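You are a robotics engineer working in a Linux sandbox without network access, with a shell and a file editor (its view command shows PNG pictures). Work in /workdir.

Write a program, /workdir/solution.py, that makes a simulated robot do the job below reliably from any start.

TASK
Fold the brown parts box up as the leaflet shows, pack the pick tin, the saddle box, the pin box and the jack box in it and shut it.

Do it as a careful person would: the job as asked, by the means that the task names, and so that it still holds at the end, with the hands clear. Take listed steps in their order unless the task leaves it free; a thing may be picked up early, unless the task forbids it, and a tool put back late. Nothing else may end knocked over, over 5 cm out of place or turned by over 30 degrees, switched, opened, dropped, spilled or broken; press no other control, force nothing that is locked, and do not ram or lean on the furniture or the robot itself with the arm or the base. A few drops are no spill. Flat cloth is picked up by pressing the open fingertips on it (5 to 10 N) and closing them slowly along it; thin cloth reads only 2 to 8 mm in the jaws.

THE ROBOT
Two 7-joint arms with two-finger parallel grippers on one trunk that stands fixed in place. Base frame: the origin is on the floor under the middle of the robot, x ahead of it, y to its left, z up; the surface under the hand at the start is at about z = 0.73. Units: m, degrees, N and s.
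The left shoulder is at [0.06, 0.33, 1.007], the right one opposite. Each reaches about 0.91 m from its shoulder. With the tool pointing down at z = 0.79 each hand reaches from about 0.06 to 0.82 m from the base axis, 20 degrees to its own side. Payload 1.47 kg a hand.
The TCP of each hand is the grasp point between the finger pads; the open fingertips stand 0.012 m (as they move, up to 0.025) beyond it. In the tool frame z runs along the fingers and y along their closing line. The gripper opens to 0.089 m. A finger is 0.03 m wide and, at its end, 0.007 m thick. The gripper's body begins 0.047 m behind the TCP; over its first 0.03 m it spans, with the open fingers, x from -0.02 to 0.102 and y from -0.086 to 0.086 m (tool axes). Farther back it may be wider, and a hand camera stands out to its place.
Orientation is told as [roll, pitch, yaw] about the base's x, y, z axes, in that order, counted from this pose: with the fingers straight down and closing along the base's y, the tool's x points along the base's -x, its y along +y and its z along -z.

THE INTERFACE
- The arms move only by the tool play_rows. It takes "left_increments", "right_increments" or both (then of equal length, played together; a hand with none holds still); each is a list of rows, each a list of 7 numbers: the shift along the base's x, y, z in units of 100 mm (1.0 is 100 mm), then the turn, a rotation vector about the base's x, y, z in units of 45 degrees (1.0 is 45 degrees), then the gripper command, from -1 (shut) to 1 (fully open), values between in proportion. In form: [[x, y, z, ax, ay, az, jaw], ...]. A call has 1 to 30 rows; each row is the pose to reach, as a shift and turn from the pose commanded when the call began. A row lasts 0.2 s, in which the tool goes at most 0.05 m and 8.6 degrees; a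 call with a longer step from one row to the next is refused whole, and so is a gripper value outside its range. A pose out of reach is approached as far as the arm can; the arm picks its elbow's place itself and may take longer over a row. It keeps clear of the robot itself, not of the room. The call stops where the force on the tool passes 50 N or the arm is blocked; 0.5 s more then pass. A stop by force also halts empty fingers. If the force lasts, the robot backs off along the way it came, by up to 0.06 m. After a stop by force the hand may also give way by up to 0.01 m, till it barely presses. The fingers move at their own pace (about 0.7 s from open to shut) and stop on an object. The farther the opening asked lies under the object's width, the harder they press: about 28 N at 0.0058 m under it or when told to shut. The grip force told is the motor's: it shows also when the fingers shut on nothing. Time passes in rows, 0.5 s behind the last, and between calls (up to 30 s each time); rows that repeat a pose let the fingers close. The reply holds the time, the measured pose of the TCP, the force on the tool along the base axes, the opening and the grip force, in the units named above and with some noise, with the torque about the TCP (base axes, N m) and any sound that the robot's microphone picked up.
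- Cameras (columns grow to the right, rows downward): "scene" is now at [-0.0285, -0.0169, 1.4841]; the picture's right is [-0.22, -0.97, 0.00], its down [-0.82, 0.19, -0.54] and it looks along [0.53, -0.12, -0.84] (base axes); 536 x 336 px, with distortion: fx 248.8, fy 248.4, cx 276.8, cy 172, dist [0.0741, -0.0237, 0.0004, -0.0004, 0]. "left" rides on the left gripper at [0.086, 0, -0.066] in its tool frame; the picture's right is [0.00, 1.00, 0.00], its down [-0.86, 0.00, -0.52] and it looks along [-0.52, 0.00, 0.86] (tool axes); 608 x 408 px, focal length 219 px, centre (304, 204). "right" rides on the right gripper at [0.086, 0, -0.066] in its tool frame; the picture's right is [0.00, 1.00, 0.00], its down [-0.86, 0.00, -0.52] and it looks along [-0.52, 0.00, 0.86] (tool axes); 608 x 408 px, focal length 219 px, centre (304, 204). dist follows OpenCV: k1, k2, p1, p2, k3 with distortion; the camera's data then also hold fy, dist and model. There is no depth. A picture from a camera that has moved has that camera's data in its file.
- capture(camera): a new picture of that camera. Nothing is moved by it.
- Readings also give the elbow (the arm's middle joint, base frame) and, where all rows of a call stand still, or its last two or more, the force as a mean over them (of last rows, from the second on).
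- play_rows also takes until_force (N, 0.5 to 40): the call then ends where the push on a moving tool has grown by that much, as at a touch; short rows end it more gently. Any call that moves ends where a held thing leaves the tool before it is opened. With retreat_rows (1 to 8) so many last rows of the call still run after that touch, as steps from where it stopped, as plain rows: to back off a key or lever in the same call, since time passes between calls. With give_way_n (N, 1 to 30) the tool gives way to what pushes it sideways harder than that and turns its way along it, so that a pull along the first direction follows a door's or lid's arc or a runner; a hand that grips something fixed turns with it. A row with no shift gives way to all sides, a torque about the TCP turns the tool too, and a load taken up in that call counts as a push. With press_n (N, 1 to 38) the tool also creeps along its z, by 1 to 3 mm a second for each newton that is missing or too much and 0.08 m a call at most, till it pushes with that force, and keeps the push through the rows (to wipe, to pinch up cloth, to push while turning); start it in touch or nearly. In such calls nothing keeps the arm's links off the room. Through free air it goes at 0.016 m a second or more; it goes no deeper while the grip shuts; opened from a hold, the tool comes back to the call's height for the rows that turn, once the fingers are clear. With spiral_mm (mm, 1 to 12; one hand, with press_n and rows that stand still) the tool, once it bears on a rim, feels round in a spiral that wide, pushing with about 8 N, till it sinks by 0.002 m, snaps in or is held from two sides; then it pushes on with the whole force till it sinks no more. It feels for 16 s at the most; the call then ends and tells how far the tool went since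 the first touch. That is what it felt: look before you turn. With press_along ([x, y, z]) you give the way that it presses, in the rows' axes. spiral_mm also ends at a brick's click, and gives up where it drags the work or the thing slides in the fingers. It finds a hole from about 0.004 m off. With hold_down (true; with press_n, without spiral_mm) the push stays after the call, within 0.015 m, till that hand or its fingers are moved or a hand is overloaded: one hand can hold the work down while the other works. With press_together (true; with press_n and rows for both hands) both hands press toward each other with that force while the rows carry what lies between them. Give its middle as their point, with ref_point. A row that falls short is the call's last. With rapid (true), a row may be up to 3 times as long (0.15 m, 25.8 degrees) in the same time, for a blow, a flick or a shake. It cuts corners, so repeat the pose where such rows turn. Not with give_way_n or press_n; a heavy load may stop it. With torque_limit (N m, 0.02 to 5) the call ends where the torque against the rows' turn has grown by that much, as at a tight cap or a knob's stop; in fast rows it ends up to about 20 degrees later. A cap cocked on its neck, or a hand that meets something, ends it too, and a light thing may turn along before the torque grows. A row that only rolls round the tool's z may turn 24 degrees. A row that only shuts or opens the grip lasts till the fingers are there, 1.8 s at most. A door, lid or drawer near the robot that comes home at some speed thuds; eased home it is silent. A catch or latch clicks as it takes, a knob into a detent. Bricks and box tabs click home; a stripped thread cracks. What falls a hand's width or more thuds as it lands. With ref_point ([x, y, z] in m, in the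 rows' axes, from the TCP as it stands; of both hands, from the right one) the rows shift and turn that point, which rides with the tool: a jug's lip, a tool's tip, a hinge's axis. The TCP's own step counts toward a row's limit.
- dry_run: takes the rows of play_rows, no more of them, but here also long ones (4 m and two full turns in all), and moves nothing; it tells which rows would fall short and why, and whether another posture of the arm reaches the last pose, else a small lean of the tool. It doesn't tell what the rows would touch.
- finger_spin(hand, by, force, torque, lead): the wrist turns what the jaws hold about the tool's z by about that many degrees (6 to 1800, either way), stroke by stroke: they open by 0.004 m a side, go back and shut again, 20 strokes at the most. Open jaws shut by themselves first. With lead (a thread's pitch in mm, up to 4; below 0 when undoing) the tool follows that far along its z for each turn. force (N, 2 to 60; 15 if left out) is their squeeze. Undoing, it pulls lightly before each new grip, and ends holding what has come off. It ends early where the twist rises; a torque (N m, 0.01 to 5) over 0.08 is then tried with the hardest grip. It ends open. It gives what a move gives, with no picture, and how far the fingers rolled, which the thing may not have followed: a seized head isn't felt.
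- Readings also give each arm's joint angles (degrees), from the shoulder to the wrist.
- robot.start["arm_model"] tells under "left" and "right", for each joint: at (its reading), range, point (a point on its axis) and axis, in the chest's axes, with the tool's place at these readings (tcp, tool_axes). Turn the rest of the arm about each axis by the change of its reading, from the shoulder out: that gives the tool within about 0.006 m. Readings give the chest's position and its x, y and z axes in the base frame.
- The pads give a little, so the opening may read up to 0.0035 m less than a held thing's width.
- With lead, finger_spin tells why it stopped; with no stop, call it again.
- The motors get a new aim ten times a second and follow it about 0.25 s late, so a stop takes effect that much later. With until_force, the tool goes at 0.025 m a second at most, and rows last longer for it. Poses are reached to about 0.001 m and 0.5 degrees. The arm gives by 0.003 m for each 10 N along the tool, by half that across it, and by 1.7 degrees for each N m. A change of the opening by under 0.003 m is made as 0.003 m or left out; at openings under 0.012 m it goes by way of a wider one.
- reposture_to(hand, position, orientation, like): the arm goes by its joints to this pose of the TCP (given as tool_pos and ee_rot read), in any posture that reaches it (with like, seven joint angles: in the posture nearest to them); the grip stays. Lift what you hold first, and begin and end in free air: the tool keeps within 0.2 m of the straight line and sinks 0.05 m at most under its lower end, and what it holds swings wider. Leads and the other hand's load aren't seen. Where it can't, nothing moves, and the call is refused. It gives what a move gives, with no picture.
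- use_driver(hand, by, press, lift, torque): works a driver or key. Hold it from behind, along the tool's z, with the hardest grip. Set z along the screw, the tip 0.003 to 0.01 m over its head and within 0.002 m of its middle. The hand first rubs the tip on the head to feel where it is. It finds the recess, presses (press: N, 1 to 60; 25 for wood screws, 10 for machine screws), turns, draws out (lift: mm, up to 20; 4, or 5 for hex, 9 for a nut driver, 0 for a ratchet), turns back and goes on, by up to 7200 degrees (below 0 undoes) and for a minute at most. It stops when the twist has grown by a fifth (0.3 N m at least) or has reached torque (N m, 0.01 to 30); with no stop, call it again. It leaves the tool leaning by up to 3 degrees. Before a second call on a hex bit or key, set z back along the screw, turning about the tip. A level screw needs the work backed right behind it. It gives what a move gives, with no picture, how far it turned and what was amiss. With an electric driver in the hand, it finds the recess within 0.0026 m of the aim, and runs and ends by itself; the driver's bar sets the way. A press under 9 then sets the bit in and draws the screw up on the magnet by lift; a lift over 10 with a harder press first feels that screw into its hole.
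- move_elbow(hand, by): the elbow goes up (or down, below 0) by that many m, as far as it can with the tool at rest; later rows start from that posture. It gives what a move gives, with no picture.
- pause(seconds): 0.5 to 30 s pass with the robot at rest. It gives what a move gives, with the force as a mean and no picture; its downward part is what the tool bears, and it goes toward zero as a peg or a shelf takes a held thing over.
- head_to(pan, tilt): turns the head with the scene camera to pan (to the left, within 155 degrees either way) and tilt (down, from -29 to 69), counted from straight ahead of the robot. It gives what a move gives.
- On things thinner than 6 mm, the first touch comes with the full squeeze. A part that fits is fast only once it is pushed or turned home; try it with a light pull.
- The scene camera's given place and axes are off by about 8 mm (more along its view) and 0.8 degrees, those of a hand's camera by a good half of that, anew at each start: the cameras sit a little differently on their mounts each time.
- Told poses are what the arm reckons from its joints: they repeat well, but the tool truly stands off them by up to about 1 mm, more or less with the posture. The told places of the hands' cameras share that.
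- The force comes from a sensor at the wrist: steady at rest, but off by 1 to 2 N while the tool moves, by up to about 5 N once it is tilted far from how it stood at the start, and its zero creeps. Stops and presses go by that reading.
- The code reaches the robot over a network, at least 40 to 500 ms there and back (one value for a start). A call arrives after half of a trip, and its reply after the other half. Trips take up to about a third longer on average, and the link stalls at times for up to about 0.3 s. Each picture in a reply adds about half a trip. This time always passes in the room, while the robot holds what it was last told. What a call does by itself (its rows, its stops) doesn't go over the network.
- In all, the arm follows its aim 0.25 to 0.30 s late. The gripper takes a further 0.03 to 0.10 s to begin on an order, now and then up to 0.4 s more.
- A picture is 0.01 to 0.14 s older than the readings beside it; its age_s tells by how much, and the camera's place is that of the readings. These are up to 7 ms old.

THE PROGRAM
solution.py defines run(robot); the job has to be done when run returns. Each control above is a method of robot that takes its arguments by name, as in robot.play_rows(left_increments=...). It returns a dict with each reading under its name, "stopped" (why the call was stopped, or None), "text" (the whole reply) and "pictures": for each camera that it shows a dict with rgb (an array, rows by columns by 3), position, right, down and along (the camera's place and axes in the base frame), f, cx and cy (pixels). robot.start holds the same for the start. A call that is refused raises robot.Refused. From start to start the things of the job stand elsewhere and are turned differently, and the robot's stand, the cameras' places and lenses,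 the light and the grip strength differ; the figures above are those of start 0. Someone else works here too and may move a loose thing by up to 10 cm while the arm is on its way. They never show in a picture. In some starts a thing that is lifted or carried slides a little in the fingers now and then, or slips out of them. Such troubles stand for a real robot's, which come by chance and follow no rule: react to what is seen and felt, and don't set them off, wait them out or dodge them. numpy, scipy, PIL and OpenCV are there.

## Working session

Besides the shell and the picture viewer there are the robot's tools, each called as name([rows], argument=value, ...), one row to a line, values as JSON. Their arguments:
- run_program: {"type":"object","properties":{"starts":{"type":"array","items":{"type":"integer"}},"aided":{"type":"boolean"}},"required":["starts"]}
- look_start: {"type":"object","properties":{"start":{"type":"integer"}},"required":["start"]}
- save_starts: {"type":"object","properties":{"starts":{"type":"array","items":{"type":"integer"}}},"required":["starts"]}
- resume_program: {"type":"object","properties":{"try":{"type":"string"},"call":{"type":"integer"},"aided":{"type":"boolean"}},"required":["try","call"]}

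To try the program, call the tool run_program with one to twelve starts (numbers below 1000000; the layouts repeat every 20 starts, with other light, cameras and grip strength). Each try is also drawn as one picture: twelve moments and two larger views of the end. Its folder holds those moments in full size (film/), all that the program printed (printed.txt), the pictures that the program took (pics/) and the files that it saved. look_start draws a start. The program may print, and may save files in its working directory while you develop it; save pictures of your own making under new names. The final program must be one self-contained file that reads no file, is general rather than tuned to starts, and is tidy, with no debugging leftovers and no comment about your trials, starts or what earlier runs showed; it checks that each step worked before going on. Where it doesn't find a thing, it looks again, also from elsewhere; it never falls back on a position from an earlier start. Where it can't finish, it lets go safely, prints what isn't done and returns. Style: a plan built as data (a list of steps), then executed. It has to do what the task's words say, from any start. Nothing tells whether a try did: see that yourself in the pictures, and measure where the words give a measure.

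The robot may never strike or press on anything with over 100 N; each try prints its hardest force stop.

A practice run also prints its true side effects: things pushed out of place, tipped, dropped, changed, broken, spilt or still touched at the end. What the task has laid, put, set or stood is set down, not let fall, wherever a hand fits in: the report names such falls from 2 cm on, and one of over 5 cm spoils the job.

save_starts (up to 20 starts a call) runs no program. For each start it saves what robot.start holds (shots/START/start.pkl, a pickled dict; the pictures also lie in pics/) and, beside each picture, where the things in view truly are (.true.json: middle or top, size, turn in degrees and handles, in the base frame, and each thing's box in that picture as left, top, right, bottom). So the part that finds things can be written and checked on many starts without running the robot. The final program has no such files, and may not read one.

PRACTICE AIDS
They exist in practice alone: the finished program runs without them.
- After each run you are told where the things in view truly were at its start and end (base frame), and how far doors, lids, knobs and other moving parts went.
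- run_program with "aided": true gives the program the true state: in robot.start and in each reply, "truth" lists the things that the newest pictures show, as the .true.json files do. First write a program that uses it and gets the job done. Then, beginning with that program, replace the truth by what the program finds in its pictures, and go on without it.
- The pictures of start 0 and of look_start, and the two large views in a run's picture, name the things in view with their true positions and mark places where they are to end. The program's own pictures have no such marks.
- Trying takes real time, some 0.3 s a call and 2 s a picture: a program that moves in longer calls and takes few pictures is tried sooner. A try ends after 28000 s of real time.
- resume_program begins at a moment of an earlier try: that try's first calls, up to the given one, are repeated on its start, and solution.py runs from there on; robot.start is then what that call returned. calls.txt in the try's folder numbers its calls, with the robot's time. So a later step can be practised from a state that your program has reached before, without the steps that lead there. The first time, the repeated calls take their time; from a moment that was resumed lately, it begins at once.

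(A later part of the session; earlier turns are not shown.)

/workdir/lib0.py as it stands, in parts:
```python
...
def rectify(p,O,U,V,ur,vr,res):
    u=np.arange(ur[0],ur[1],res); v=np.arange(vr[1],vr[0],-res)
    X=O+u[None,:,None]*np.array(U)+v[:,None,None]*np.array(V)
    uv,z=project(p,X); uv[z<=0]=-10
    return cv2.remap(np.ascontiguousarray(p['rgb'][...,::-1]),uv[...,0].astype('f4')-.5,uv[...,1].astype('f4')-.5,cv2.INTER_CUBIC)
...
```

```bash
cd /workdir && for n in 018 020 031 037 038 039 041 052 053; do echo "=== $n"; awk '/^def run\(robot\)/{p=1} p' runs/${n}_start0/solution.py; done; grep -l "def park" runs/*/solution.py | tail -1
```

```text
=== 018
def run(robot):
    A=Arms(robot); t0=time.time()
    F=frame(truth(robot))
    for h in (L,R): A.jump(h,HOME[h].shifted([0,0,.05]))
    park(A,robot)
    hold(A,R,F,0,0,0)
    H=Hinge(F,(-86.5,0),(-1,0),cam=1); side(A,L,H); home(A,R)
    A.move({L:H.at(90,0)})
    G=Fr((.42,.02),-90); drag(A,L,F,G); H=Hinge(G,(-86.5,0),(-1,0),cam=1)
    A.move({L:H.at(50,0)}); A.move({L:H.at(50,30)}); A.move({L:H.at(50,30,70)})
    F=frame(show('moved',truth(robot)))
    hold(A,L,F,0,0,180)
    H=Hinge(F,(86.5,0),(1,0),cam=-1); side(A,R,H); home(A,L)
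    A.move({R:H.at(90,0)});A.move({R:H.at(50,0)}); A.move({R:H.at(50,30)}); A.move({R:H.at(50,30,70)})
    F=frame(show('two',truth(robot)))
    print('time',time.time()-t0)
=== 020
def run(robot):
    A=Arms(robot); t0=time.time()
    F=frame(truth(robot))
    H={L:Hinge(F,(-86.5,0),(-1,0),cam=1),R:Hinge(F,(86.5,0),(1,0),cam=-1)}
    def P(h,d,z,l=15): return H[h].pose(d,z,l,0,ref=0)
    A.go({h:P(h,58,22) for h in H},.07)
    path=[(12,28),(-6,26),(-18,25)]
    for end in ([(-27,21)],[(-27,21),(-32,15)],[(-27,21),(-33,10)]):
        A.move({h:[P(h,*p) for p in path+end] for h in H},speed=.05)
        for h in H: H[h].pr(A,h,'press',0)
        show('held',truth(robot))
        A.move({h:[P(h,*p) for p in path[::-1]+[(50,26)]] for h in H},speed=.08)
        show('rel',truth(robot))
    print('time',time.time()-t0)
=== 031
def run(robot):
    A=Arms(robot); t0=time.time()
    F=frame(truth(robot))
    press(A,F,12,7)
    F=frame(show('sides',truth(robot)))
    H=Hinge(F,(86.5,0),(1,0),cam=-1)
    A.go({L:HOME[L],R:H.at(90,30,60)},.08); A.move({R:[H.at(90,30),H.at(90,0)]})
    G=Fr((.45,.02),0); drag(A,R,F,G); H=Hinge(G,(86.5,0),(1,0),cam=-1)
    A.move({R:[H.at(90,30),H.at(90,30,65)]})
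    F=frame(show('turned',truth(robot)))
    home(A,R)
    hold(A,R,F,0,0,-90,lean=20); ears(A,L,F,1,wait=3); home(A,L,R)
    hold(A,L,F,0,8,90,lean=25); ears(A,R,F,-1); A.move({R:A.aim[R].shifted([0,-.02,.06])})
    show('ears',truth(robot,('scene','right')))
    print('time',time.time()-t0)
=== 037
def run(robot):
    A=Arms(robot); resume(A,'031_start0')
    F=frame(truth(robot))
    hold(A,L,F,0,18,90,go=False,deep=16)
    F=frame(show('',truth(robot)))
    H=Hinge(F,(0,-69.1),(0,-1),cam=-1); h=R
    def s(tag,ref=1): H.pr(A,h,tag,ref); show('',truth(robot))
    z0=pry(A,R,H,103,((-3,20,10),(-10,36,18),(-22,49,27),(-36,56,35)))
    A.move({h:[H.pose(85,48,38,50),H.pose(105,35,38,40)]},speed=.04); A.move({h:H.pose(110,z0+5.4,38,24)},speed=.06); s('back')
    for p in ((85,8,38,24),(72,24,42,24),(58,40,42,24),(38,55,30,24)):
        A.move({h:H.pose(*p)},speed=.05); s(p)
    A.move({h:[H.pose(60,40,42,24),H.pose(76,26,42,24)]},speed=.05); A.move({h:[H.pose(115,40,42,24),H.pose(115,40,25,0,ref=0),H.pose(85,30,25,0,ref=0)]},speed=.1); s('off')
    for p in ((65,45),(45,60),(15,72),(-10,75),(-30,65),(-40,50),(-42,35),(-38,27)):
        A.move({h:H.pose(*p,20,0,ref=0)},speed=.05); s(p,0)
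=== 038
def run(robot):
    A=Arms(robot); resume(A,'037_start0')
    F=frame(truth(robot))
    H=Hinge(F,(0,-69.1),(0,-1),cam=-1); h=R
    def s(tag,ref=1): H.pr(A,h,tag,ref); show('',truth(robot))
    A.move({h:H.pose(-33,21,15,0,ref=0)},speed=.04,rest=10); s('more',0)
    A.move({h:[H.pose(*p,20,0,ref=0) for p in ((-42,35),(-40,50),(-30,65),(-10,80),(15,85),(40,85))]},speed=.05); s('rel',0)
    A.move({h:[H.pose(70,90,30,0,ref=0),H.pose(62,55,50,80)]},speed=.12)
    A.move({h:H.pose(32,28,50,80)},speed=.06); s('straddle')
    for p in ((16,33,50,80),(1,36,50,80),(1,34,48,58)):
        A.move({h:H.pose(*p)},speed=.04); s(p)
    for i,o in (((-43,53),(1,22)),((-41,32),(1,17)),((-28,18),(1,15)),((-16,15),(1,15)),((-9,15),(1.5,15)),((-4,15),(-3,15))):
        A.move({h:tips(H,i,o)},speed=.04,turn=25); s(i)
    print([k for k in A.last if k not in robot.start])
    A.move({h:H.pose(-3.5,15,0,40,ref=0)},speed=.04); s('open')
=== 039
def run(robot):
    A=Arms(robot); resume(A,'038_start0')
    F=frame(truth(robot))
    H=Hinge(F,(0,-69.1),(0,-1),cam=-1); h=R
    def s(tag,ref=1): H.pr(A,h,tag,ref); show('',truth(robot))
    d=H.where(A,h,0)[0]; print(A.last['right_finger_force'])
    A.move({h:H.pose(d,15,0,0,ref=0)},rest=10); s('sq'); print(A.last['right_finger_force'])
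    for l in (6,-4,10,-4,12,0):
        d=H.where(A,h,0)[0]
        A.move({h:H.pose(d,15,l,0,ref=0)},turn=15,rest=1); s(l)
        if 'click' in A.last['text']: print(A.last['text'])
    A.move({h:H.pose(-8,15,0,60,ref=0)},speed=.04); s('open')
=== 041
def run(robot):
    A=Arms(robot)
    A.aim={L:A.measured(L,0),R:A.measured(R,.06)}
    F=frame(truth(robot))
    A.move({h:A.aim[h].shifted([0,0,.07]) for h in (L,R)},speed=.1); home(A,R)
    H=Hinge(F,(0,-69.1),(0,-1),cam=-1)
    A.go({L:H.pose(-3.5,62,0,36,ref=0)}); A.move({L:[H.pose(-3.5,10,0,36,ref=0),H.pose(-3.5,10,0,0,ref=0)]},speed=.08,rest=1)
    p=A.aim[L]
    def s(tag): print(A.force(L),A.last['left_wrist_torque'],A.last['left_opening'],end=' '); show(tag,truth(robot))
    for t in ((15,17,0),(30,35,0),(45,53,0),(60,70,3),(75,83,6),(90,90,6)):
        A.move({L:tipped(F,p,*t)},speed=.1,turn=25); s(t)
    robot.pause(seconds=4)
    A.move({L:[tipped(F,p,*t) for t in ((80,83,3),(65,68,0),(50,50,0))]},speed=.08,turn=20); s('back')
    G=Fr((.58,.03),90); drag(A,L,F,G)
    q=A.aim[L].opened(.04); A.move({L:[q,q.shifted(-.06*q.axes[:,2])]},speed=.08); home(A,L)
    T=show('pose3',truth(robot)); print({k:T[k].get('pivot') for k in T if 'lid' in k or 'back wall' in k})
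=== 052
def run(robot):
    robot=Logged(robot); A=Arms(robot); A.aim={L:A.measured(L,0),R:A.measured(R,FULL)}
    F=Fr((.458,.015),-1); G=Fr((.45,-.06),0); drag(A,L,F,G); letgo(A); reset(A,L,R)
    G=frame2(show('pose2',truth(robot)))
    hold(A,R,G,-55,195,180,yaw=0,lean=25,height=.17)
    crease(A,L,Hinge(G,(40,246),(0,1),cam=1),41,top=0)
    up(A,L,R,by=.16); home(A,L,R); reset(A,L,R); F=frame2(show('',truth(robot)))
    grab(A,L,F.pose(86.5,52,58,down(90,18,90))); G=Fr((.575,-.01),78); drag(A,L,F,G); letgo(A); reset(A,L)
    G=frame2(show('pose3',truth(robot)))
    hold(A,L,G,40,185,0,lean=25)
    crease(A,R,Hinge(G,(-82,196),(-1,0),cam=-1),41,top=160,wait=4)
    up(A,L,R); home(A,L,R); reset(A,L,R); G=frame2(show('',truth(robot)))
    hold(A,R,G,-40,185,180,lean=25)
    crease(A,L,Hinge(G,(82,196),(1,0),cam=1),41,top=156,wait=4)
    up(A,L,R); home(A,L,R); reset(A,L,R); F=frame2(show('',truth(robot)))
    grab(A,L,F.pose(82,190,16,down(90,15,90)),.1); G=Fr((.45,-.03),0); drag(A,L,F,G); p=A.aim[L]
    A.move({L:[swing(p,G.p(0,69.1,1.5),G.R[:,0],t) for t in (10,20,30,41)]},speed=.08,turn=20); letgo(A); reset(A,L); T=show('flat',truth(robot)); F=frame(T); print(F.o*1e3,F.yaw)
=== 053
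def run(robot):
    robot=Logged(robot); A=Arms(robot); T=truth(robot); F=frame(T); print(F.o*1e3,F.yaw)
    for n in SLOT: pack(A,F,n,T)
    home(A,R); reset(A,R); T=show('',truth(robot)); F=frame(T); print({n:F.inv(np.array(T[n]['centre'])) for n in SLOT if n in T})
runs/019_start0/solution.py
```

View /workdir/start0/pics/000_scene.png

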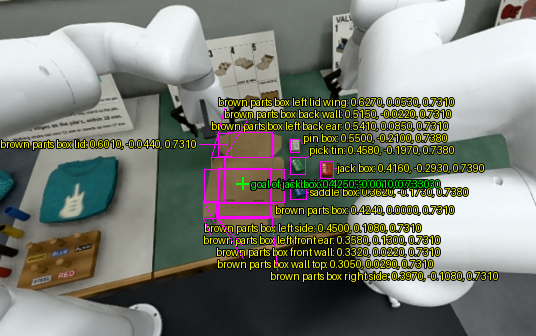

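```bash
cd /workdir && grep -n -A14 "^def park" runs/018_start0/solution.py; cat lib0.py; python3 - <<'E'
import json,pickle
t=json.load(open('shots/0/pics/000_scene.true.json')) if __import__('os').path.exists('shots/0/pics/000_scene.true.json') else None
import glob; print(glob.glob('shots/0/pics/*'))
for x in (t['things'] if isinstance(t,dict) else t)[:30]: print({k:v for k,v in x.items() if k not in('box',)})
s=pickle.load(open('shots/0/start.pkl','rb')); print(s.keys()); print({k:(v if k!='rgb' else v.shape) for k,v in s['pictures']['scene'].items()}); print({k:(v if k!='rgb' else v.shape) for k,v in s['pictures']['left'].items()})
E
```

```text
244:def park(A,robot):
245-    T=truth(robot,('scene','right'))
246-    for n,(x,y) in zip(('saddle box','pick tin','pin box'),((.33,-.34),(.33,-.42),(.42,-.40))):
247-        t=T[n]; ax=down(t['yaw']%180-180 if t['yaw']%180<90 else t['yaw']%180-360); g=t['size'][1]+.02
248-        A.go({R:Pose([*t['centre'][:2],.735],ax,g)},.05); A.move({R:A.aim[R].opened(t['size'][1]-.008)},rest=1)
249-        A.go({R:Pose([x,y,.7355],down(-180),A.aim[R].gap)},.04); A.move({R:A.aim[R].opened(g)})
250-def run(robot):
251-    A=Arms(robot); t0=time.time()
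252-    F=frame(truth(robot))
253-    for h in (L,R): A.jump(h,HOME[h].shifted([0,0,.05]))
254-    park(A,robot)
255-    hold(A,R,F,0,0,0)
256-    H=Hinge(F,(-86.5,0),(-1,0),cam=1); side(A,L,H); home(A,R)
257-    A.move({L:H.at(90,0)})
258-    G=Fr((.42,.02),-90); drag(A,L,F,G); H=Hinge(G,(-86.5,0),(-1,0),cam=1)
import numpy as np, cv2, pickle, json
from scipy.spatial.transform import Rotation as Rot
R0=np.diag([-1.,1,-1])
def rpy2R(o): return Rot.from_euler('xyz',o,degrees=True).as_matrix()@R0
def R2rpy(R): return Rot.from_matrix(R@R0.T).as_euler('xyz',degrees=True)
def rz(a): return Rot.from_euler('z',a,degrees=True).as_matrix()
def rx(a): return Rot.from_euler('x',a,degrees=True).as_matrix()
def ry(a): return Rot.from_euler('y',a,degrees=True).as_matrix()
def project(p,X):
    d=np.asarray(X,float)-p['position']
    z=d@p['along']; x=d@p['right']/z; y=d@p['down']/z
    if 'dist' in p and p.get('dist') is not None:
        k1,k2,p1,p2,k3=p['dist']; r2=x*x+y*y; s=1+k1*r2+k2*r2**2+k3*r2**3
        x,y=x*s+2*p1*x*y+p2*(r2+2*x*x), y*s+p1*(r2+2*y*y)+2*p2*x*y
    return np.stack([p['f']*x+p['cx'],p.get('fy',p['f'])*y+p['cy']],-1),z
def rectify(p,O,U,V,ur,vr,res):
    u=np.arange(ur[0],ur[1],res); v=np.arange(vr[1],vr[0],-res)
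    X=O+u[None,:,None]*np.array(U)+v[:,None,None]*np.array(V)
    uv,z=project(p,X); uv[z<=0]=-10
    return cv2.remap(np.ascontiguousarray(p['rgb'][...,::-1]),uv[...,0].astype('f4')-.5,uv[...,1].astype('f4')-.5,cv2.INTER_CUBIC)
def grid(im,ur,vr,res,step=0.01,col=(0,255,255)):
    im=im.copy(); o=im.copy()
    for u in np.arange(np.ceil(ur[0]/step-1e-6)*step,ur[1],step):
        x=int(round((u-ur[0])/res)); cv2.line(o,(x,0),(x,im.shape[0]),col,1)
    for v in np.arange(np.ceil(vr[0]/step-1e-6)*step,vr[1],step):
        y=int(round((vr[1]-v)/res)); cv2.line(o,(0,y),(im.shape[1],y),col,1)
    im=cv2.addWeighted(im,.75,o,.25,0)
    for u in np.arange(np.ceil(ur[0]/step/2-1e-6)*step*2,ur[1],step*2):
        cv2.putText(im,f'{u*1000:.0f}',(int((u-ur[0])/res)-8,10),0,.35,(0,0,255),1)
    for v in np.arange(np.ceil(vr[0]/step/2-1e-6)*step*2,vr[1],step*2):
        cv2.putText(im,f'{v*1000:.0f}',(0,int((vr[1]-v)/res)+4),0,.35,(0,0,255),1)
    return im
['shots/0/pics/000_scene.png', 'shots/0/pics/000_left.json', 'shots/0/pics/000_left.png', 'shots/0/pics/000_scene.json', 'shots/0/pics/000_scene.true.json', 'shots/0/pics/000_right.true.json', 'shots/0/pics/000_right.png', 'shots/0/pics/000_left.true.json', 'shots/0/pics/000_right.json']
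{'name': 'brown parts box', 'centre': [0.424, 0.0, 0.731], 'size': [0.173, 0.138, 0.003], 'yaw': -104.0, 'tilt': 0, 'foot_top_z': [0.73, 0.733]}
{'name': 'pick tin', 'centre': [0.458, -0.197, 0.738], 'size': [0.056, 0.038, 0.016], 'yaw': 12.0, 'tilt': 0, 'foot_top_z': [0.73, 0.746]}
{'name': 'brown parts box inside', 'top': [0.425, -0.001, 0.733], 'size': [0.146, 0.101], 'yaw': -104.0}
{'name': 'saddle box', 'centre': [0.362, -0.173, 0.738], 'size': [0.058, 0.034, 0.017], 'yaw': 10.0, 'tilt': 0, 'foot_top_z': [0.73, 0.747]}
{'name': 'pin box', 'centre': [0.55, -0.21, 0.738], 'size': [0.052, 0.036, 0.016], 'yaw': -13.0, 'tilt': 0, 'foot_top_z': [0.73, 0.746]}
{'name': 'jack box', 'centre': [0.416, -0.293, 0.739], 'size': [0.054, 0.04, 0.018], 'yaw': -17.0, 'tilt': 0, 'foot_top_z': [0.73, 0.748]}
{'name': 'brown parts box left side', 'centre': [0.45, 0.108, 0.731], 'moves': 'turns', 'axis': [0.97, -0.24, 0.0], 'pivot': [0.444, 0.084, 0.731], 'now': 0.0, 'shut_open': [90.0, 0.0]}
{'name': 'brown parts box left back ear', 'centre': [0.541, 0.085, 0.731], 'handles': [[0.559, 0.071, 0.731]], 'moves': 'turns', 'axis': [-0.24, -0.97, 0.0], 'pivot': [0.514, 0.093, 0.731], 'now': 0.0, 'shut_open': [90.0, 0.0]}
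{'name': 'brown parts box back wall', 'centre': [0.515, -0.022, 0.731], 'moves': 'turns', 'axis': [-0.24, -0.97, 0.0], 'pivot': [0.491, -0.017, 0.731], 'now': -0.0, 'shut_open': [90.0, 0.0]}
{'name': 'brown parts box left front ear', 'centre': [0.358, 0.13, 0.731], 'handles': [[0.333, 0.126, 0.731]], 'moves': 'turns', 'axis': [0.24, 0.97, 0.0], 'pivot': [0.386, 0.124, 0.731], 'now': -0.0, 'shut_open': [90.0, 0.0]}
{'name': 'brown parts box front wall', 'centre': [0.332, 0.022, 0.731], 'moves': 'turns', 'axis': [0.24, 0.97, 0.0], 'pivot': [0.356, 0.016, 0.731], 'now': -0.0, 'shut_open': [90.0, 0.0]}
{'name': 'brown parts box wall top', 'centre': [0.305, 0.029, 0.731], 'moves': 'turns', 'axis': [0.24, 0.97, 0.0], 'pivot': [0.309, 0.028, 0.731], 'now': -0.0, 'shut_open': [90.0, 0.0]}
{'name': 'thumb nut', 'centre': [0.508, -0.572, 0.896], 'size': [0.02, 0.019, 0.013], 'yaw': -90.0, 'tilt': 0, 'foot_top_z': [0.889, 0.902]}
{'name': 'brown parts box left lid wing', 'centre': [0.627, 0.053, 0.731], 'handles': [[0.642, 0.065, 0.731]], 'moves': 'turns', 'axis': [0.97, -0.24, 0.0], 'pivot': [0.62, 0.036, 0.731], 'now': 0.0, 'shut_open': [90.0, 0.0]}
{'name': 'brown parts box lid', 'centre': [0.601, -0.044, 0.731], 'moves': 'turns', 'axis': [-0.24, -0.97, 0.0], 'pivot': [0.538, -0.028, 0.731], 'now': -0.0, 'shut_open': [90.0, 0.0]}
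{'name': 'brown parts box right side', 'centre': [0.397, -0.108, 0.731], 'moves': 'turns', 'axis': [-0.97, 0.24, 0.0], 'pivot': [0.403, -0.084, 0.731], 'now': 0.0, 'shut_open': [90.0, 0.0]}
dict_keys(['stopped', 'text', 'time_s', 'left_tool_pos', 'left_ee_rot', 'left_ft_force', 'left_wrist_torque', 'left_opening', 'left_finger_force', 'left_joint angles', 'left_elbow', 'right_tool_pos', 'right_ee_rot', 'right_ft_force', 'right_wrist_torque', 'right_opening', 'right_finger_force', 'right_joint angles', 'right_elbow', 'chest position', 'chest axes', 'head pan, tilt', 'pictures', 'arm_model'])
{'position': array([-0.0285, -0.0169,  1.4841]), 'right': array([-0.2242, -0.9746,  0.    ]), 'down': array([-0.819 ,  0.1884, -0.5419]), 'along': array([ 0.5282, -0.1215, -0.8404]), 'f': 248.8, 'cx': 276.8, 'cy': 172.0, 'fy': 248.4, 'dist': array([ 0.0741, -0.0237,  0.0004, -0.0004,  0.    ]), 'model': 'radial', 'age_s': 0.029, 'rgb': (336, 536, 3)}
{'position': array([0.3745, 0.0487, 1.0619]), 'right': array([-0.0029,  1.    , -0.001 ]), 'down': array([0.8563, 0.003 , 0.5164]), 'along': array([ 5.164e-01,  6.000e-04, -8.563e-01]), 'f': 218.8, 'cx': 304.0, 'cy': 204.0, 'age_s': 0.041, 'rgb': (408, 608, 3)}
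```

```bash
cd /workdir && ls v | head -80; cat runs/056_start0/printed.txt | head -30
```

```text
a.png
all_a.png
all_b.png
b.png
leaf.png
s0_left.png
s0_right.png
s0_scene.png
hold [1.2 0.5 1. ] [-3.3 -0.1 11.9] 0   [450, -30, 731, 0, 0] LS=89 RS=89 LBE=84 FW=90 WT=81 IW=98 LW=91 RW=89 FL=46
138 [1.  1.5 2.7] [-2.8 -0.3 11.7] 0   [450, -30, 731, 0, 0] RFE=90 LBE=90 RBE=90 BW=90 LID=47
clamp [0.5 1.6 2.2] [-2.9 -0.4 11.6] 76   [450, -30, 731, 0, 0] 
over [1.2 1.  2.2] [0.5 0.1 0.1] 76   [451, -35, 731, 0, 0] LID=44
(140, 80) [1.4 2.5 0.3] [ 0.8 -1.2  1.6] 76   [450, -29, 731, 0, 0] LID=52 FL=74
(145, 112) [ 1.6  3.8 -0.2] [ 0.5 -3.8  2.7] 77   [451, -29, 731, 0, 0] LID=59 FL=105
(155, 115) [ 1.3  4.5 -0.4] [ 1.1 -3.7  1.6] 77   [451, -28, 731, 0, 0] LID=67 FL=109
(159, 115) [ 1.4  4.2 -0.4] [ 0.6 -3.5  1.8] 77   [451, -28, 731, 0, 0] LID=71 FL=106
(164, 113) [0.7 3.8 0.5] [ 0.9 -2.9  0.3] 77   [451, -28, 732, 0, 0] LID=74 FL=103
off [1.3 1.5 2.1] [ 0.8  0.5 -0.4] 76   [451, -33, 731, 0, 0] BW=87 LID=77 FL=94
180 [-0.2  0.4  2.7] [ 0.7  0.5 -0.3] 76   [450, -35, 731, 0, 0] LID=93 FL=86
deep [-0.7  0.1  4. ] [ 0.8  0.5 -0.2] 77   [450, -34, 731, 0, 0] LID=95 FL=84
free [ 0.5  0.3 -0.1] [ 0.7  0.6 -0.3] 76   [450, -32, 731, 0, 0] 
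later [ 0.5  0.3 -0.1] [ 0.7  0.6 -0.3] 76   [450, -32, 731, 0, 0] 
```

View /workdir/v/all_a.png

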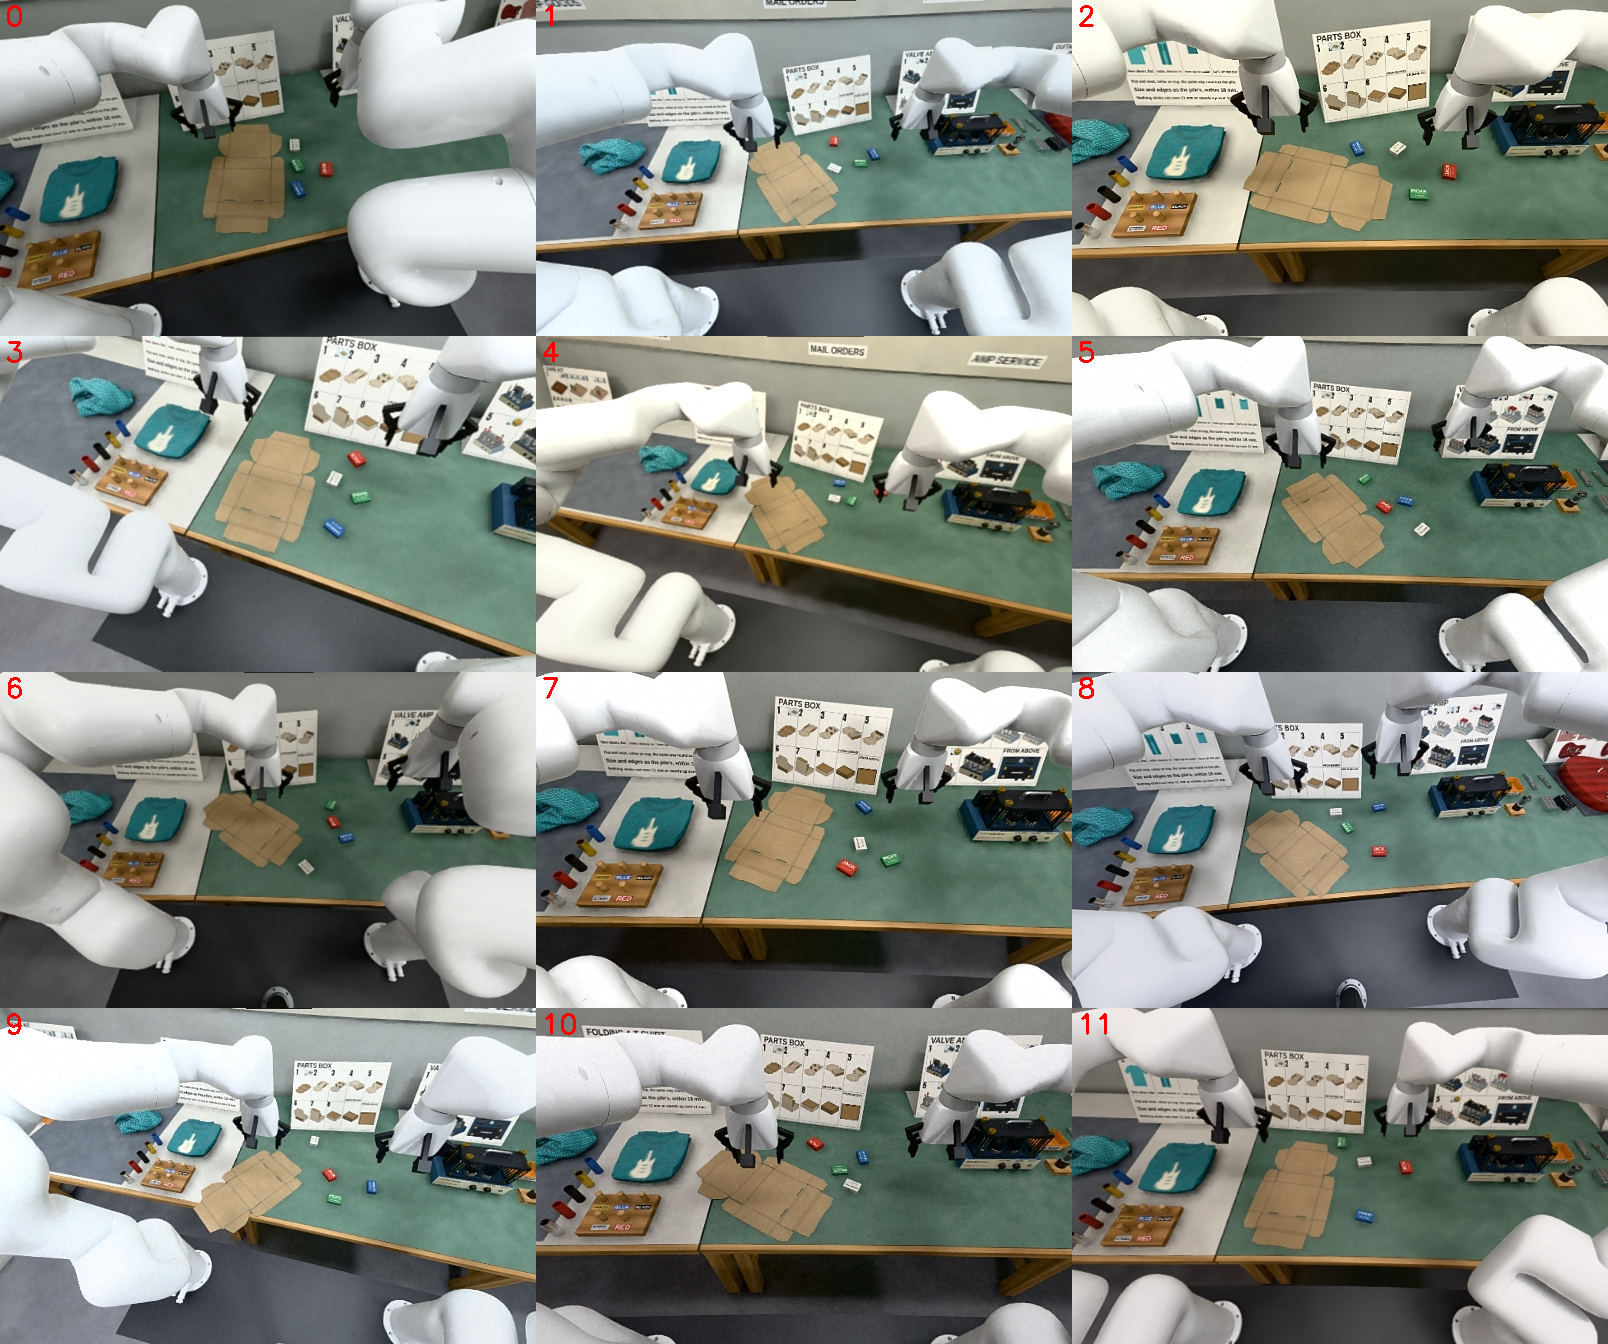

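View /workdir/v/all_b.png

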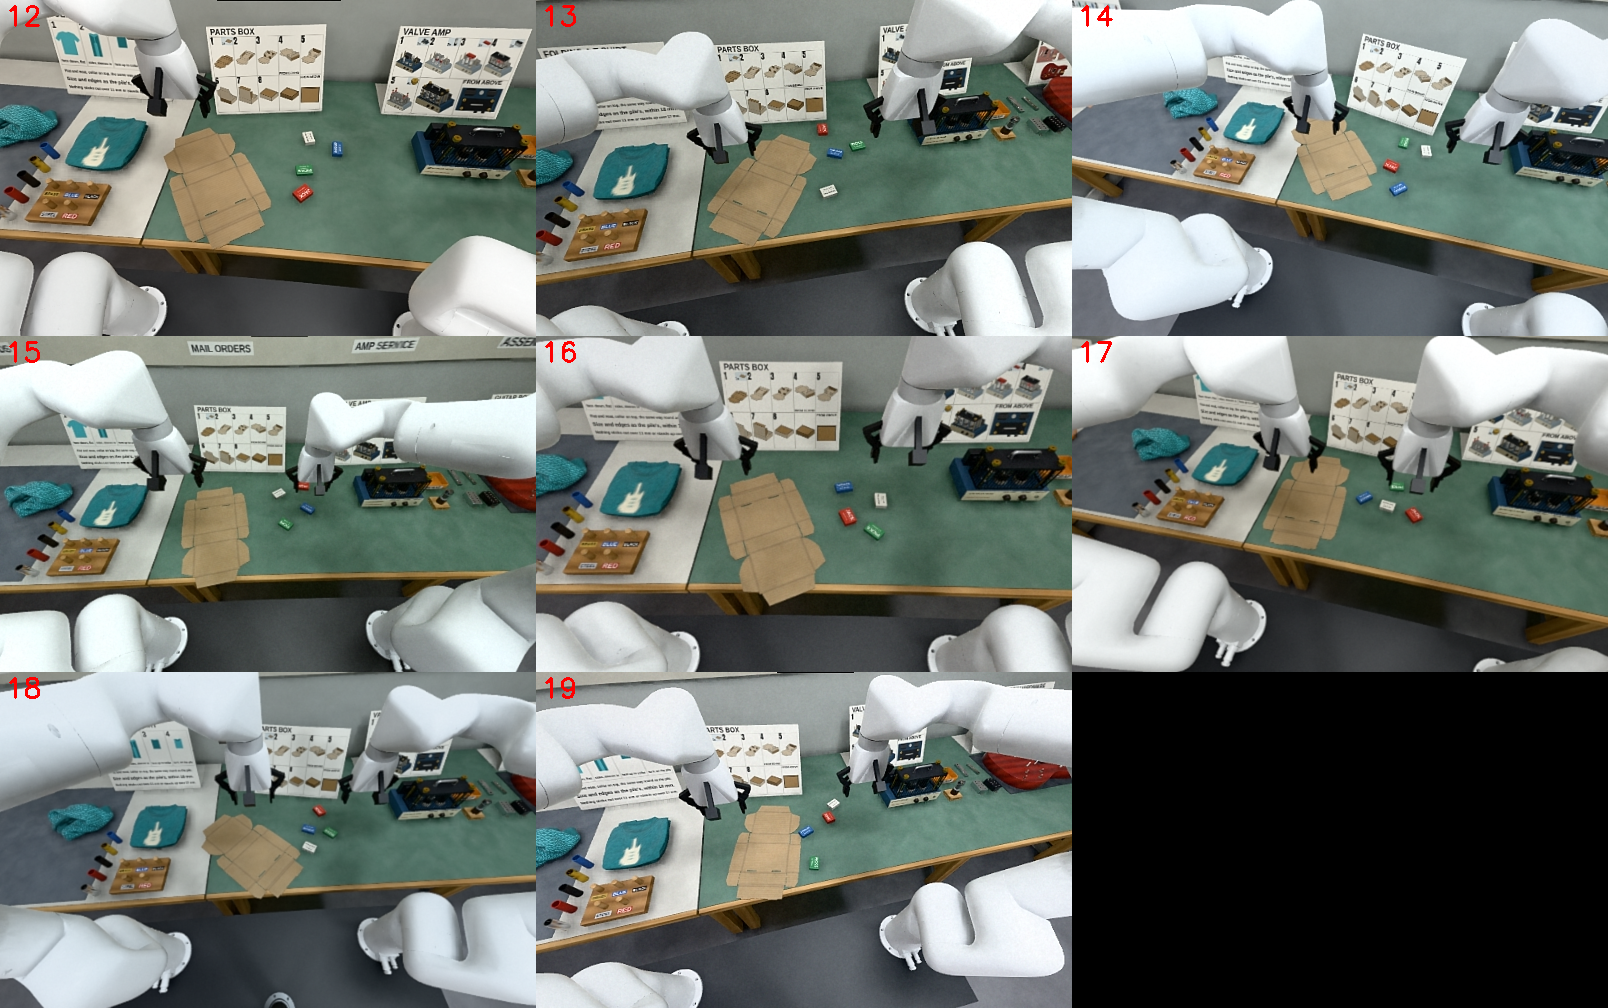

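```bash
cd /workdir && python3 - <<'E'
import json,glob,pickle
import numpy as np
for n in range(20):
    T={}
    for f in glob.glob(f'shots/{n}/pics/*.true.json'):
        t=json.load(open(f))
        for x in (t['things'] if isinstance(t,dict) else t): T[x['name']]=x
    b=T['brown parts box']
    s=pickle.load(open(f'shots/{n}/start.pkl','rb'))
    print(n,b['centre'],b['yaw'],'|',' '.join(f"{k[:3]}({T[k]['centre'][0]*1e3:.0f},{T[k]['centre'][1]*1e3:.0f},{T[k]['yaw']:.0f})" for k in ('pick tin','saddle box','pin box','jack box') if k in T), np.round(s['chest position'],3), s['head pan, tilt'])
E
```

```text
0 [0.424, 0.0, 0.731] -104.0 | pic(458,-197,12) sad(362,-173,10) pin(550,-210,-13) jac(416,-293,-17) [-0.    -0.     1.007] [-13.0, 57.2]
1 [0.481, 0.037, 0.732] -60.0 | pic(571,-250,-93) sad(619,-321,-168) pin(548,-131,57) jac(715,-150,170) [0.    0.    1.007] [-3.8, 53.3]
2 [0.51, 0.143, 0.732] 163.0 | pic(446,-224,-94) sad(641,-40,-161) pin(634,-183,136) jac(531,-339,-15) [0.    0.    1.007] [-1.7, 53.4]
3 [0.387, 0.218, 0.731] -88.0 | pic(485,-63,-58) sad(350,-12,65) pin(524,32,-9) jac(635,-19,46) [-0.     0.     1.007] [20.2, 60.1]
4 [0.526, 0.233, 0.732] -46.0 | pic(672,-31,162) sad(774,40,-88) pin(665,50,87) jac(754,-162,108) [ 0.    -0.     1.007] [11.1, 51.0]
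5 [0.533, 0.09, 0.732] 129.0 | pic(677,-78,-44) sad(559,-241,-107) pin(424,-285,132) jac(527,-152,-133) [-0.    -0.     1.007] [0.2, 54.7]
6 [0.489, 0.095, 0.732] -36.0 | pic(640,-226,153) sad(458,-271,-75) pin(318,-98,40) jac(539,-227,20) [0.    0.    1.007] [2.0, 59.1]
7 [0.569, 0.121, 0.731] -111.0 | pic(503,-252,-68) sad(741,-188,-144) pin(565,-158,6) jac(468,-110,-125) [-0.     0.     1.007] [1.2, 51.4]
8 [0.365, 0.145, 0.732] -45.0 | pic(482,-40,28) sad(579,-193,-82) pin(569,5,90) jac(352,-156,-95) [0.    0.    1.007] [-5.4, 60.1]
9 [0.461, 0.208, 0.732] 53.0 | pic(430,-110,-93) sad(522,-253,-178) pin(740,11,177) jac(548,-80,-140) [ 0.    -0.     1.007] [12.6, 55.7]
10 [0.527, 0.101, 0.732] -30.0 | pic(631,-115,94) sad(694,-202,-174) pin(559,-152,62) jac(761,-30,43) [-0.    -0.     1.007] [-0.4, 51.4]
11 [0.451, 0.202, 0.732] -98.0 | pic(733,37,0) sad(385,-54,-103) pin(629,-57,100) jac(602,-219,6) [-0.     0.     1.007] [1.1, 52.8]
12 [0.42, 0.217, 0.731] -58.0 | pic(526,-54,99) sad(629,-169,-1) pin(673,-66,16) jac(433,-52,134) [ 0.    -0.     1.007] [4.2, 55.3]
13 [0.472, 0.102, 0.732] -122.0 | pic(631,-290,-83) sad(606,-195,-114) pin(437,-137,103) jac(745,-168,177) [-0.    -0.     1.007] [-8.6, 54.0]
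14 [0.522, 0.193, 0.732] -54.0 | pic(665,-71,171) sad(433,-71,131) pin(636,-162,-171) jac(531,-32,72) [-0.    -0.     1.007] [13.7, 55.3]
15 [0.505, 0.256, 0.732] 100.0 | pic(461,-46,50) sad(540,-148,51) pin(633,-23,-57) jac(678,-144,80) [0.    0.    1.007] [-0.8, 53.5]
16 [0.48, 0.164, 0.732] 112.0 | pic(420,-188,47) sad(596,-101,-77) pin(539,-222,-3) jac(471,-107,-159) [0.    0.    1.007] [0.0, 55.2]
17 [0.492, 0.289, 0.732] -89.0 | pic(658,-37,98) sad(574,81,134) pin(552,-12,-99) jac(529,-111,-142) [ 0.    -0.     1.007] [12.4, 53.1]
18 [0.395, 0.051, 0.732] -44.0 | pic(495,-270,45) sad(519,-178,66) pin(423,-166,-123) jac(625,-244,25) [-0.     0.     1.007] [-3.8, 57.0]
19 [0.453, 0.055, 0.731] -105.0 | pic(380,-128,163) sad(540,-129,-66) pin(674,-292,-61) jac(598,-248,13) [ 0.    -0.     1.007] [-13.9, 55.8]
```

```bash
cd /workdir && for n in 031 037 038 039 041 052; do echo "== $n"; cut -c1-170 runs/${n}_start0/printed.txt | head -50; done; df -h . | tail -1; ls runs/056_start0 runs/056_start0/pics | head -30
```

```text
== 031
pressed box ([0.427, 0.021, 0.731], -90.0, 0) LS=150 RS=151 LFE=-36 RFE=-36 LBE=-36 RBE=-37
sides box ([0.425, 0.023, 0.732], -91.0, 0) LS=58 RS=88 LFE=-7 RFE=-16 LBE=-7 RBE=-16
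turned box ([0.451, 0.019, 0.731], 0.0, 0) LS=71 RS=88 RFE=-16 LBE=-12 RBE=-16
hold [3.  1.  7.7] [-4.  -2.  18.7]
ear [1.  0.9 0.3]  box ([0.453, 0.02, 0.731], 0.0, 0) LS=86 RS=88 LFE=-11 RFE=-16 LBE=139 RBE=-16
ear [0.3 0.6 0.5]  box ([0.453, 0.02, 0.731], 0.0, 0) LS=84 RS=87 LFE=-11 RFE=-16 LBE=79 RBE=135
hold [2.  7.7 8.4] [-6.7  5.4 24.1]
ear [ 0.7 -0.7  0.2]  box ([0.454, 0.016, 0.731], -1.0, 0) LS=86 RS=85 LFE=141 RFE=-16 LBE=79 RBE=77
ear [ 0.2 -0.5  0.2]  box ([0.455, 0.016, 0.731], -1.0, 0) LS=83 RS=89 LFE=71 RFE=137 LBE=79 RBE=77
ears box ([0.455, 0.016, 0.731], -1.0, 0) LS=83 RS=84 LFE=71 RFE=69 LBE=79 RBE=77
time 41.41354751586914
== 037
hold [ 3.3 16.8  6.9] [ 0.5 -1.9 25. ]
 [457, 15, 731, -1, 0] LS=83 RS=84 LFE=71 RFE=69 LBE=79 RBE=77
top  [62.8 56.4  0.6] [-0.2 -0.1 -0.1] 49.7 
 [457, 16, 731, -1, 0] WT=10 IW=-2
back  [109.8   5.6  -0.1] [-0.4  0.4  0.3] 23.7 
 [457, 16, 731, -1, 0] 
(85, 8, 38, 24)  [84.9  8.2 -0.6] [ 0.8 -0.1  0.6] 23.7 
 [457, 17, 731, -1, 0] FW=3 WT=16 IW=3
(72, 24, 42, 24)  [72.5 24.3 -0.2] [ 2.1 -0.6  0.2] 24.1 
 [457, 17, 731, -1, 0] FW=11 WT=22 IW=6
(58, 40, 42, 24)  [60.1 39.7 -0.6] [ 3.8 -0.4  0.3] 24.1 
 [457, 17, 731, -1, 0] FW=21 WT=25 IW=8
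(38, 55, 30, 24)  [39.6 55.7 -0.6] [3.7 0.7 0.2] 24.1 
 [457, 17, 731, -1, 0] LS=78 RS=77 LFE=75 RFE=74 FW=45 WT=23 IW=6
off  [90.6 31.1 -0.2] [ 8.9  5.2 -3.2] 0.0 
 [457, 17, 731, -1, 0] LFE=71 RFE=69 FW=3 WT=33 IW=13
(65, 45)  [67.1 46.9  0.6] [3.5 3.8 0.1] 0.0 
 [457, 17, 731, -1, 0] FW=5 WT=58
(45, 60)  [46.2 60.5  0.3] [ 2.5  3.3 -1.2] 0.0 
 [457, 17, 731, -1, 0] FW=19 WT=65
(15, 72)  [15.3 72.2 -0.3] [2.5 1.  0.3] 0.0 
 [457, 17, 731, -1, 0] LS=76 RS=75 LFE=73 RFE=72 FW=43 WT=68 IW=11
(-10, 75)  [-10.2  75.3  -0.6] [1.7 0.9 0.1] 0.0 
 [457, 17, 731, -1, 0] LFE=82 RFE=81 FW=65 WT=65 IW=9
(-30, 65)  [-30.8  66.9  -0.1] [ 0.8  4.  -0.1] 0.0 
 [457, 17, 731, -1, 0] LS=78 RS=78 LFE=98 RFE=99 FW=80 WT=68
(-40, 50)  [-40.9  51.5  -0.3] [ 0.3  3.6 -0.9] 0.0 
 [457, 17, 731, -1, 0] LS=88 RS=89 LFE=92 RFE=91 FW=88 WT=86 IW=12
(-42, 35)  [-43.4  39.5   0.5] [ 0.1  7.7 -0.4] 0.0 
 [457, 17, 731, -1, 0] LS=90 LFE=90 FW=90 WT=98 IW=18
(-38, 27)  [-41.3  31.3   0.7] [-2.5  7.7  0.4] 0.0 
 [457, 17, 731, -1, 0] IW=38
== 038
more  [-36.9  24.2  -0.2] [-3.   5.  -0.4] 0.0 
 [457, 17, 731, -1, 0] LS=90 RS=90 LFE=90 RFE=90 LBE=79 RBE=77 FW=90 WT=98 IW=51
rel  [39.6 85.1 -1. ] [0.1 0.2 0.2] 0.0 
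 [457, 17, 731, -1, 0] LS=88 RS=88 LFE=85 RFE=85 FW=47 WT=55 IW=25
straddle  [32.2 27.9 -0.8] [-0.1  0.1  0.3] 80.3 
 [457, 17, 731, -1, 0] 
(16, 33, 50, 80)  [16.  33.5 -0.3] [ 1.  -0.5  1.2] 80.3 
 [457, 17, 731, -1, 0] RS=86 FW=63
(1, 36, 50, 80)  [ 2.3 36.5 -0.4] [ 2.4 -0.9  0.9] 80.9 
 [457, 17, 731, -1, 0] LS=86 LFE=89 RFE=89 FW=86
(1, 34, 48, 58)  [ 1.2 35.1 -0.7] [2.2 1.1 1.2] 58.0 
 [457, 17, 731, -1, 0] 
(-43, 53)  [ 1.5 23.3 -0.2] [1.5 1.4 0.2] 54.0 
 [457, 17, 731, -1, 0] WT=67 IW=28
(-41, 32)  [ 1.2 17.6 -0.5] [-0.6  1.2  0.6] 45.2 
 [457, 17, 731, -1, 0] LS=88 RS=88 WT=84 IW=36
(-28, 18)  [ 1.2 16.4  0.2] [ 0.7  3.4 -0.4] 30.0 
 [457, 17, 731, -1, 0] LS=90 RS=90 FW=88 WT=96 IW=50
(-16, 15)  [ 1.  16.7  0.6] [-2.4  3.9 -1.2] 21.6 
 [458, 17, 731, -1, 0] IW=62
(-9, 15)  [ 3.4 16.8  0.8] [-3.6  1.9  1.3] 21.2 
 [458, 14, 732, -1, 0] IW=65
(-4, 15)  [ 3.9 16.9  0.8] [-3.   3.5  1.4] 21.2 
 [458, 14, 731, -1, 0] WT=94
["right joints allow a turn about the tool's z of"]
open  [16.1 15.   0.3] [-1.8  1.5  1.4] 40.4 
 [458, 14, 731, -1, 0] IW=59
== 039
26.1
sq  [ 0.6 16.8  1.4] [ 1.8  8.8 -3. ] 20.0 
 [458, 14, 731, 0, 0] LS=90 RS=90 RFE=90 LBE=79 RBE=77 FW=89 WT=89 IW=74
23.2
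6  [-0.  16.8  1.5] [ 3.2  9.9 -1.9] 15.6 
 [459, 15, 731, 0, 0] WT=76 IW=94
-4  [ 0.  17.8  1.8] [ 2.3  6.9 -1.1] 15.6 
 [459, 15, 732, 0, 0] WT=72 IW=99
10  [-0.3 16.   2. ] [0.3 6.9 1.7] 12.3 
 [459, 15, 734, 0, 2] WT=70 IW=109
-4  [-0.5 17.4  1.6] [ 2.9  6.3 -1.6] 10.0 ['click, click']
 [459, 15, 732, -1, 0] WT=80 IW=101
time_s: 262.1
left_tool_pos: [0.4585, 0.0428, 0.7607]
left_ee_rot: [1.5, -18.0, -91.2]
left_ft_force: [0.9, 1.0, 3.3]
left_wrist_torque: [0.08, 0.04, 0.0]
left_opening: 0.0
left_finger_force: 21.8
left_joint angles: [9.6, 22.7, 23.4, 132.7, 21.0, 17.0, 100.0]
left_elbow: [0.2119, 0.2831, 1.259]
right_tool_pos: [0.4585, -0.0485, 0.772]
right_ee_rot: [2.6, 0.3, 179.3]
right_ft_force: [-1.6, -2.9, 6.3]
right_wrist_torque: [0.82, 0.37, 0.26]
right_opening: 0.01
right_finger_force: 27.8
right_joint angles: [-83.7, -46.7, 115.3, 119.4, 52.7, 52.4, 1.7]
right_elbow: [0.0819, -0.098, 1.1922]
right joints allow a turn about the tool's z of: [180.0, -210.0]
chest position: [-0.0002, -0.0001, 1.0072]
chest axes: [[1.0, 0.0, 0.0001], [0.0, 1.0, 0.0001], [-0.0001, -0.0001, 1.0]]
head pan, tilt: [-13.0, 57.2]
heard: click, click
12  [ 0.5 14.8  1.8] [-3.4  4.2  2.1] 13.3 
 [459, 14, 734, -1, 3] 
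0  [ 0.  15.2  0.9] [ 1.9  2.3 -0.6] 9.6 
 [458, 15, 731, -1, 0] 
open  [22.1 14.6  0.5] [ 0.2 -0.5  0.5] 60.5 
 [458, 15, 731, -1, 0] IW=98
== 041
[0.2 0.8 2.6] [0.5, 0.25, -0.01] 0.0096 (15, 17, 0) [458, 18, 751, -1, 15] LS=90 RS=90 LFE=90 RFE=90 LBE=79 RBE=77 FW=90 WT=82 IW=99 BW=12
[-0.7 -1.   8.3] [1.1, 0.01, 0.17] 0.0116 (30, 35, 0) [459, 26, 771, -1, 29] RBE=79 BW=21
[ 0.  -2.2 11.2] [1.28, 0.06, 0.03] 0.0168 (45, 53, 0) [459, 41, 788, -1, 40] RS=88 LBE=81 RBE=81 BW=26
[0.5 2.6 8.7] [0.91, 0.02, -0.06] 0.0137 (60, 70, 3) [459, 51, 793, -1, 62] LBE=87 RBE=87 BW=62
[ 1.   3.  14.5] [0.76, 0.12, -0.27] 0.012 (75, 83, 6) [459, 67, 799, -1, 78] LBE=89 RBE=89 BW=78
[ 3.1 -1.3 13.1] [0.02, 0.13, 0.05] 0.0096 (90, 90, 6) [459, 83, 801, -1, 90] BW=90
[1.  0.7 0.7] [0.12, 0.02, -0.07] 0.0092 back [458, 42, 785, -1, 50] LBE=86 RBE=86 BW=50
pose3 [562, 29, 778, 90, 42] 
{'right lid wing': [0.398, 0.112, 0.732], 'slide stand': None, 'left lid wing': [0.397, -0.052, 0.732], 'lid': [0.462, 0.029, 0.731]}
== 052
pose2 [450, -41, 778, 0, 42] RFE=90 FW=90 WT=81 IW=98
hold [-54.4 195.4   9.5] [-1.2 -4.2 29.3]
top  [20.  34.3 -2.2] [10.4  8.   1.1] 49.7 
 [444, -44, 778, -2, 42] LS=89 RS=89 LBE=85 RBE=85 BW=42 FL=53
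ramp [444, -44, 778, -2, 42] FL=93
 [444, -45, 777, -2, 41] FL=47
grab 0.0029 [-0.3  0.3  2.5]
pose3 [558, -6, 777, 78, 41] 
hold [ 40.1 185.1   8.5] [-1.6  0.3 28.6]
top  [26.2 31.2 -0.3] [12.9  8.4 -2.3] 51.2 
 [558, -6, 777, 78, 42] LW=46
ramp [558, -6, 777, 78, 41] LW=94
pin  [-23.8  13.8   0.8] [2.7 2.1 0.3] 0.0 
 [558, -6, 777, 78, 41] LW=157
done [558, -6, 777, 78, 41] LW=91
 [558, -6, 777, 78, 41] 
hold [-40.2 185.2   9.5] [ 0.4  0.3 29.5]
top  [23.  32.3  0.1] [8.8 6.  2.6] 50.1 
 [558, -6, 777, 78, 41] RW=55
ramp [558, -6, 777, 78, 41] RW=96
pin  [-21.   13.9  -0.2] [ 3.7  2.1 -0.5] 0.0 
 [558, -6, 777, 78, 41] RW=154
done [558, -6, 777, 78, 41] RW=89
 [558, -6, 777, 78, 41] 
grab 0.0029 [-0.9  0.8  3.4]
flat [449, -31, 731, 0, 0] 
[449. -31. 730.] 0.0
/dev/vda        252G  1.9G   80G   3% /
runs/056_start0:
aims.pkl
calls.txt
film
film.png
log.txt
pics
printed.txt
solution.py

runs/056_start0/pics:
374_scene.json
374_scene.png
375_scene.json
375_scene.png
378_scene.json
378_scene.png
379_left.json
379_left.png
380_right.json
380_right.png
383_scene.json
383_scene.png
384_left.json
384_left.png
385_right.json
385_right.png
387_scene.json
387_scene.png
388_left.json
```

```bash
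cd /workdir && cat > v/rect20.py <<'E'
import sys; sys.path.insert(0,'/workdir')
from lib0 import *
ims=[]
for n in range(20):
    s=pickle.load(open(f'shots/{n}/start.pkl','rb')); p=s['pictures']['scene']
    im=rectify(p,np.array([0,0,.73]),(0,-1,0),(1,0,0),(-.65,.65),(.1,1.0),.0033)
    o=im.copy()
    for x in (.2,.4,.6,.8): cv2.line(o,(0,int((1-x)/.0033)),(400,int((1-x)/.0033)),(0,255,255),1)
    for y in (-.4,0,.4): cv2.line(o,(int((.65-y)/.0033),0),(int((.65-y)/.0033),300),(0,255,255),1)
    im=cv2.addWeighted(im,.6,o,.4,0); cv2.putText(im,str(n),(3,18),0,.6,(0,0,255),2); ims.append(im)
cv2.imwrite('v/a.png',np.vstack([np.hstack(ims[i:i+4]) for i in range(0,20,4)]))
E
python3 v/rect20.py
```

```text
(no output)
```

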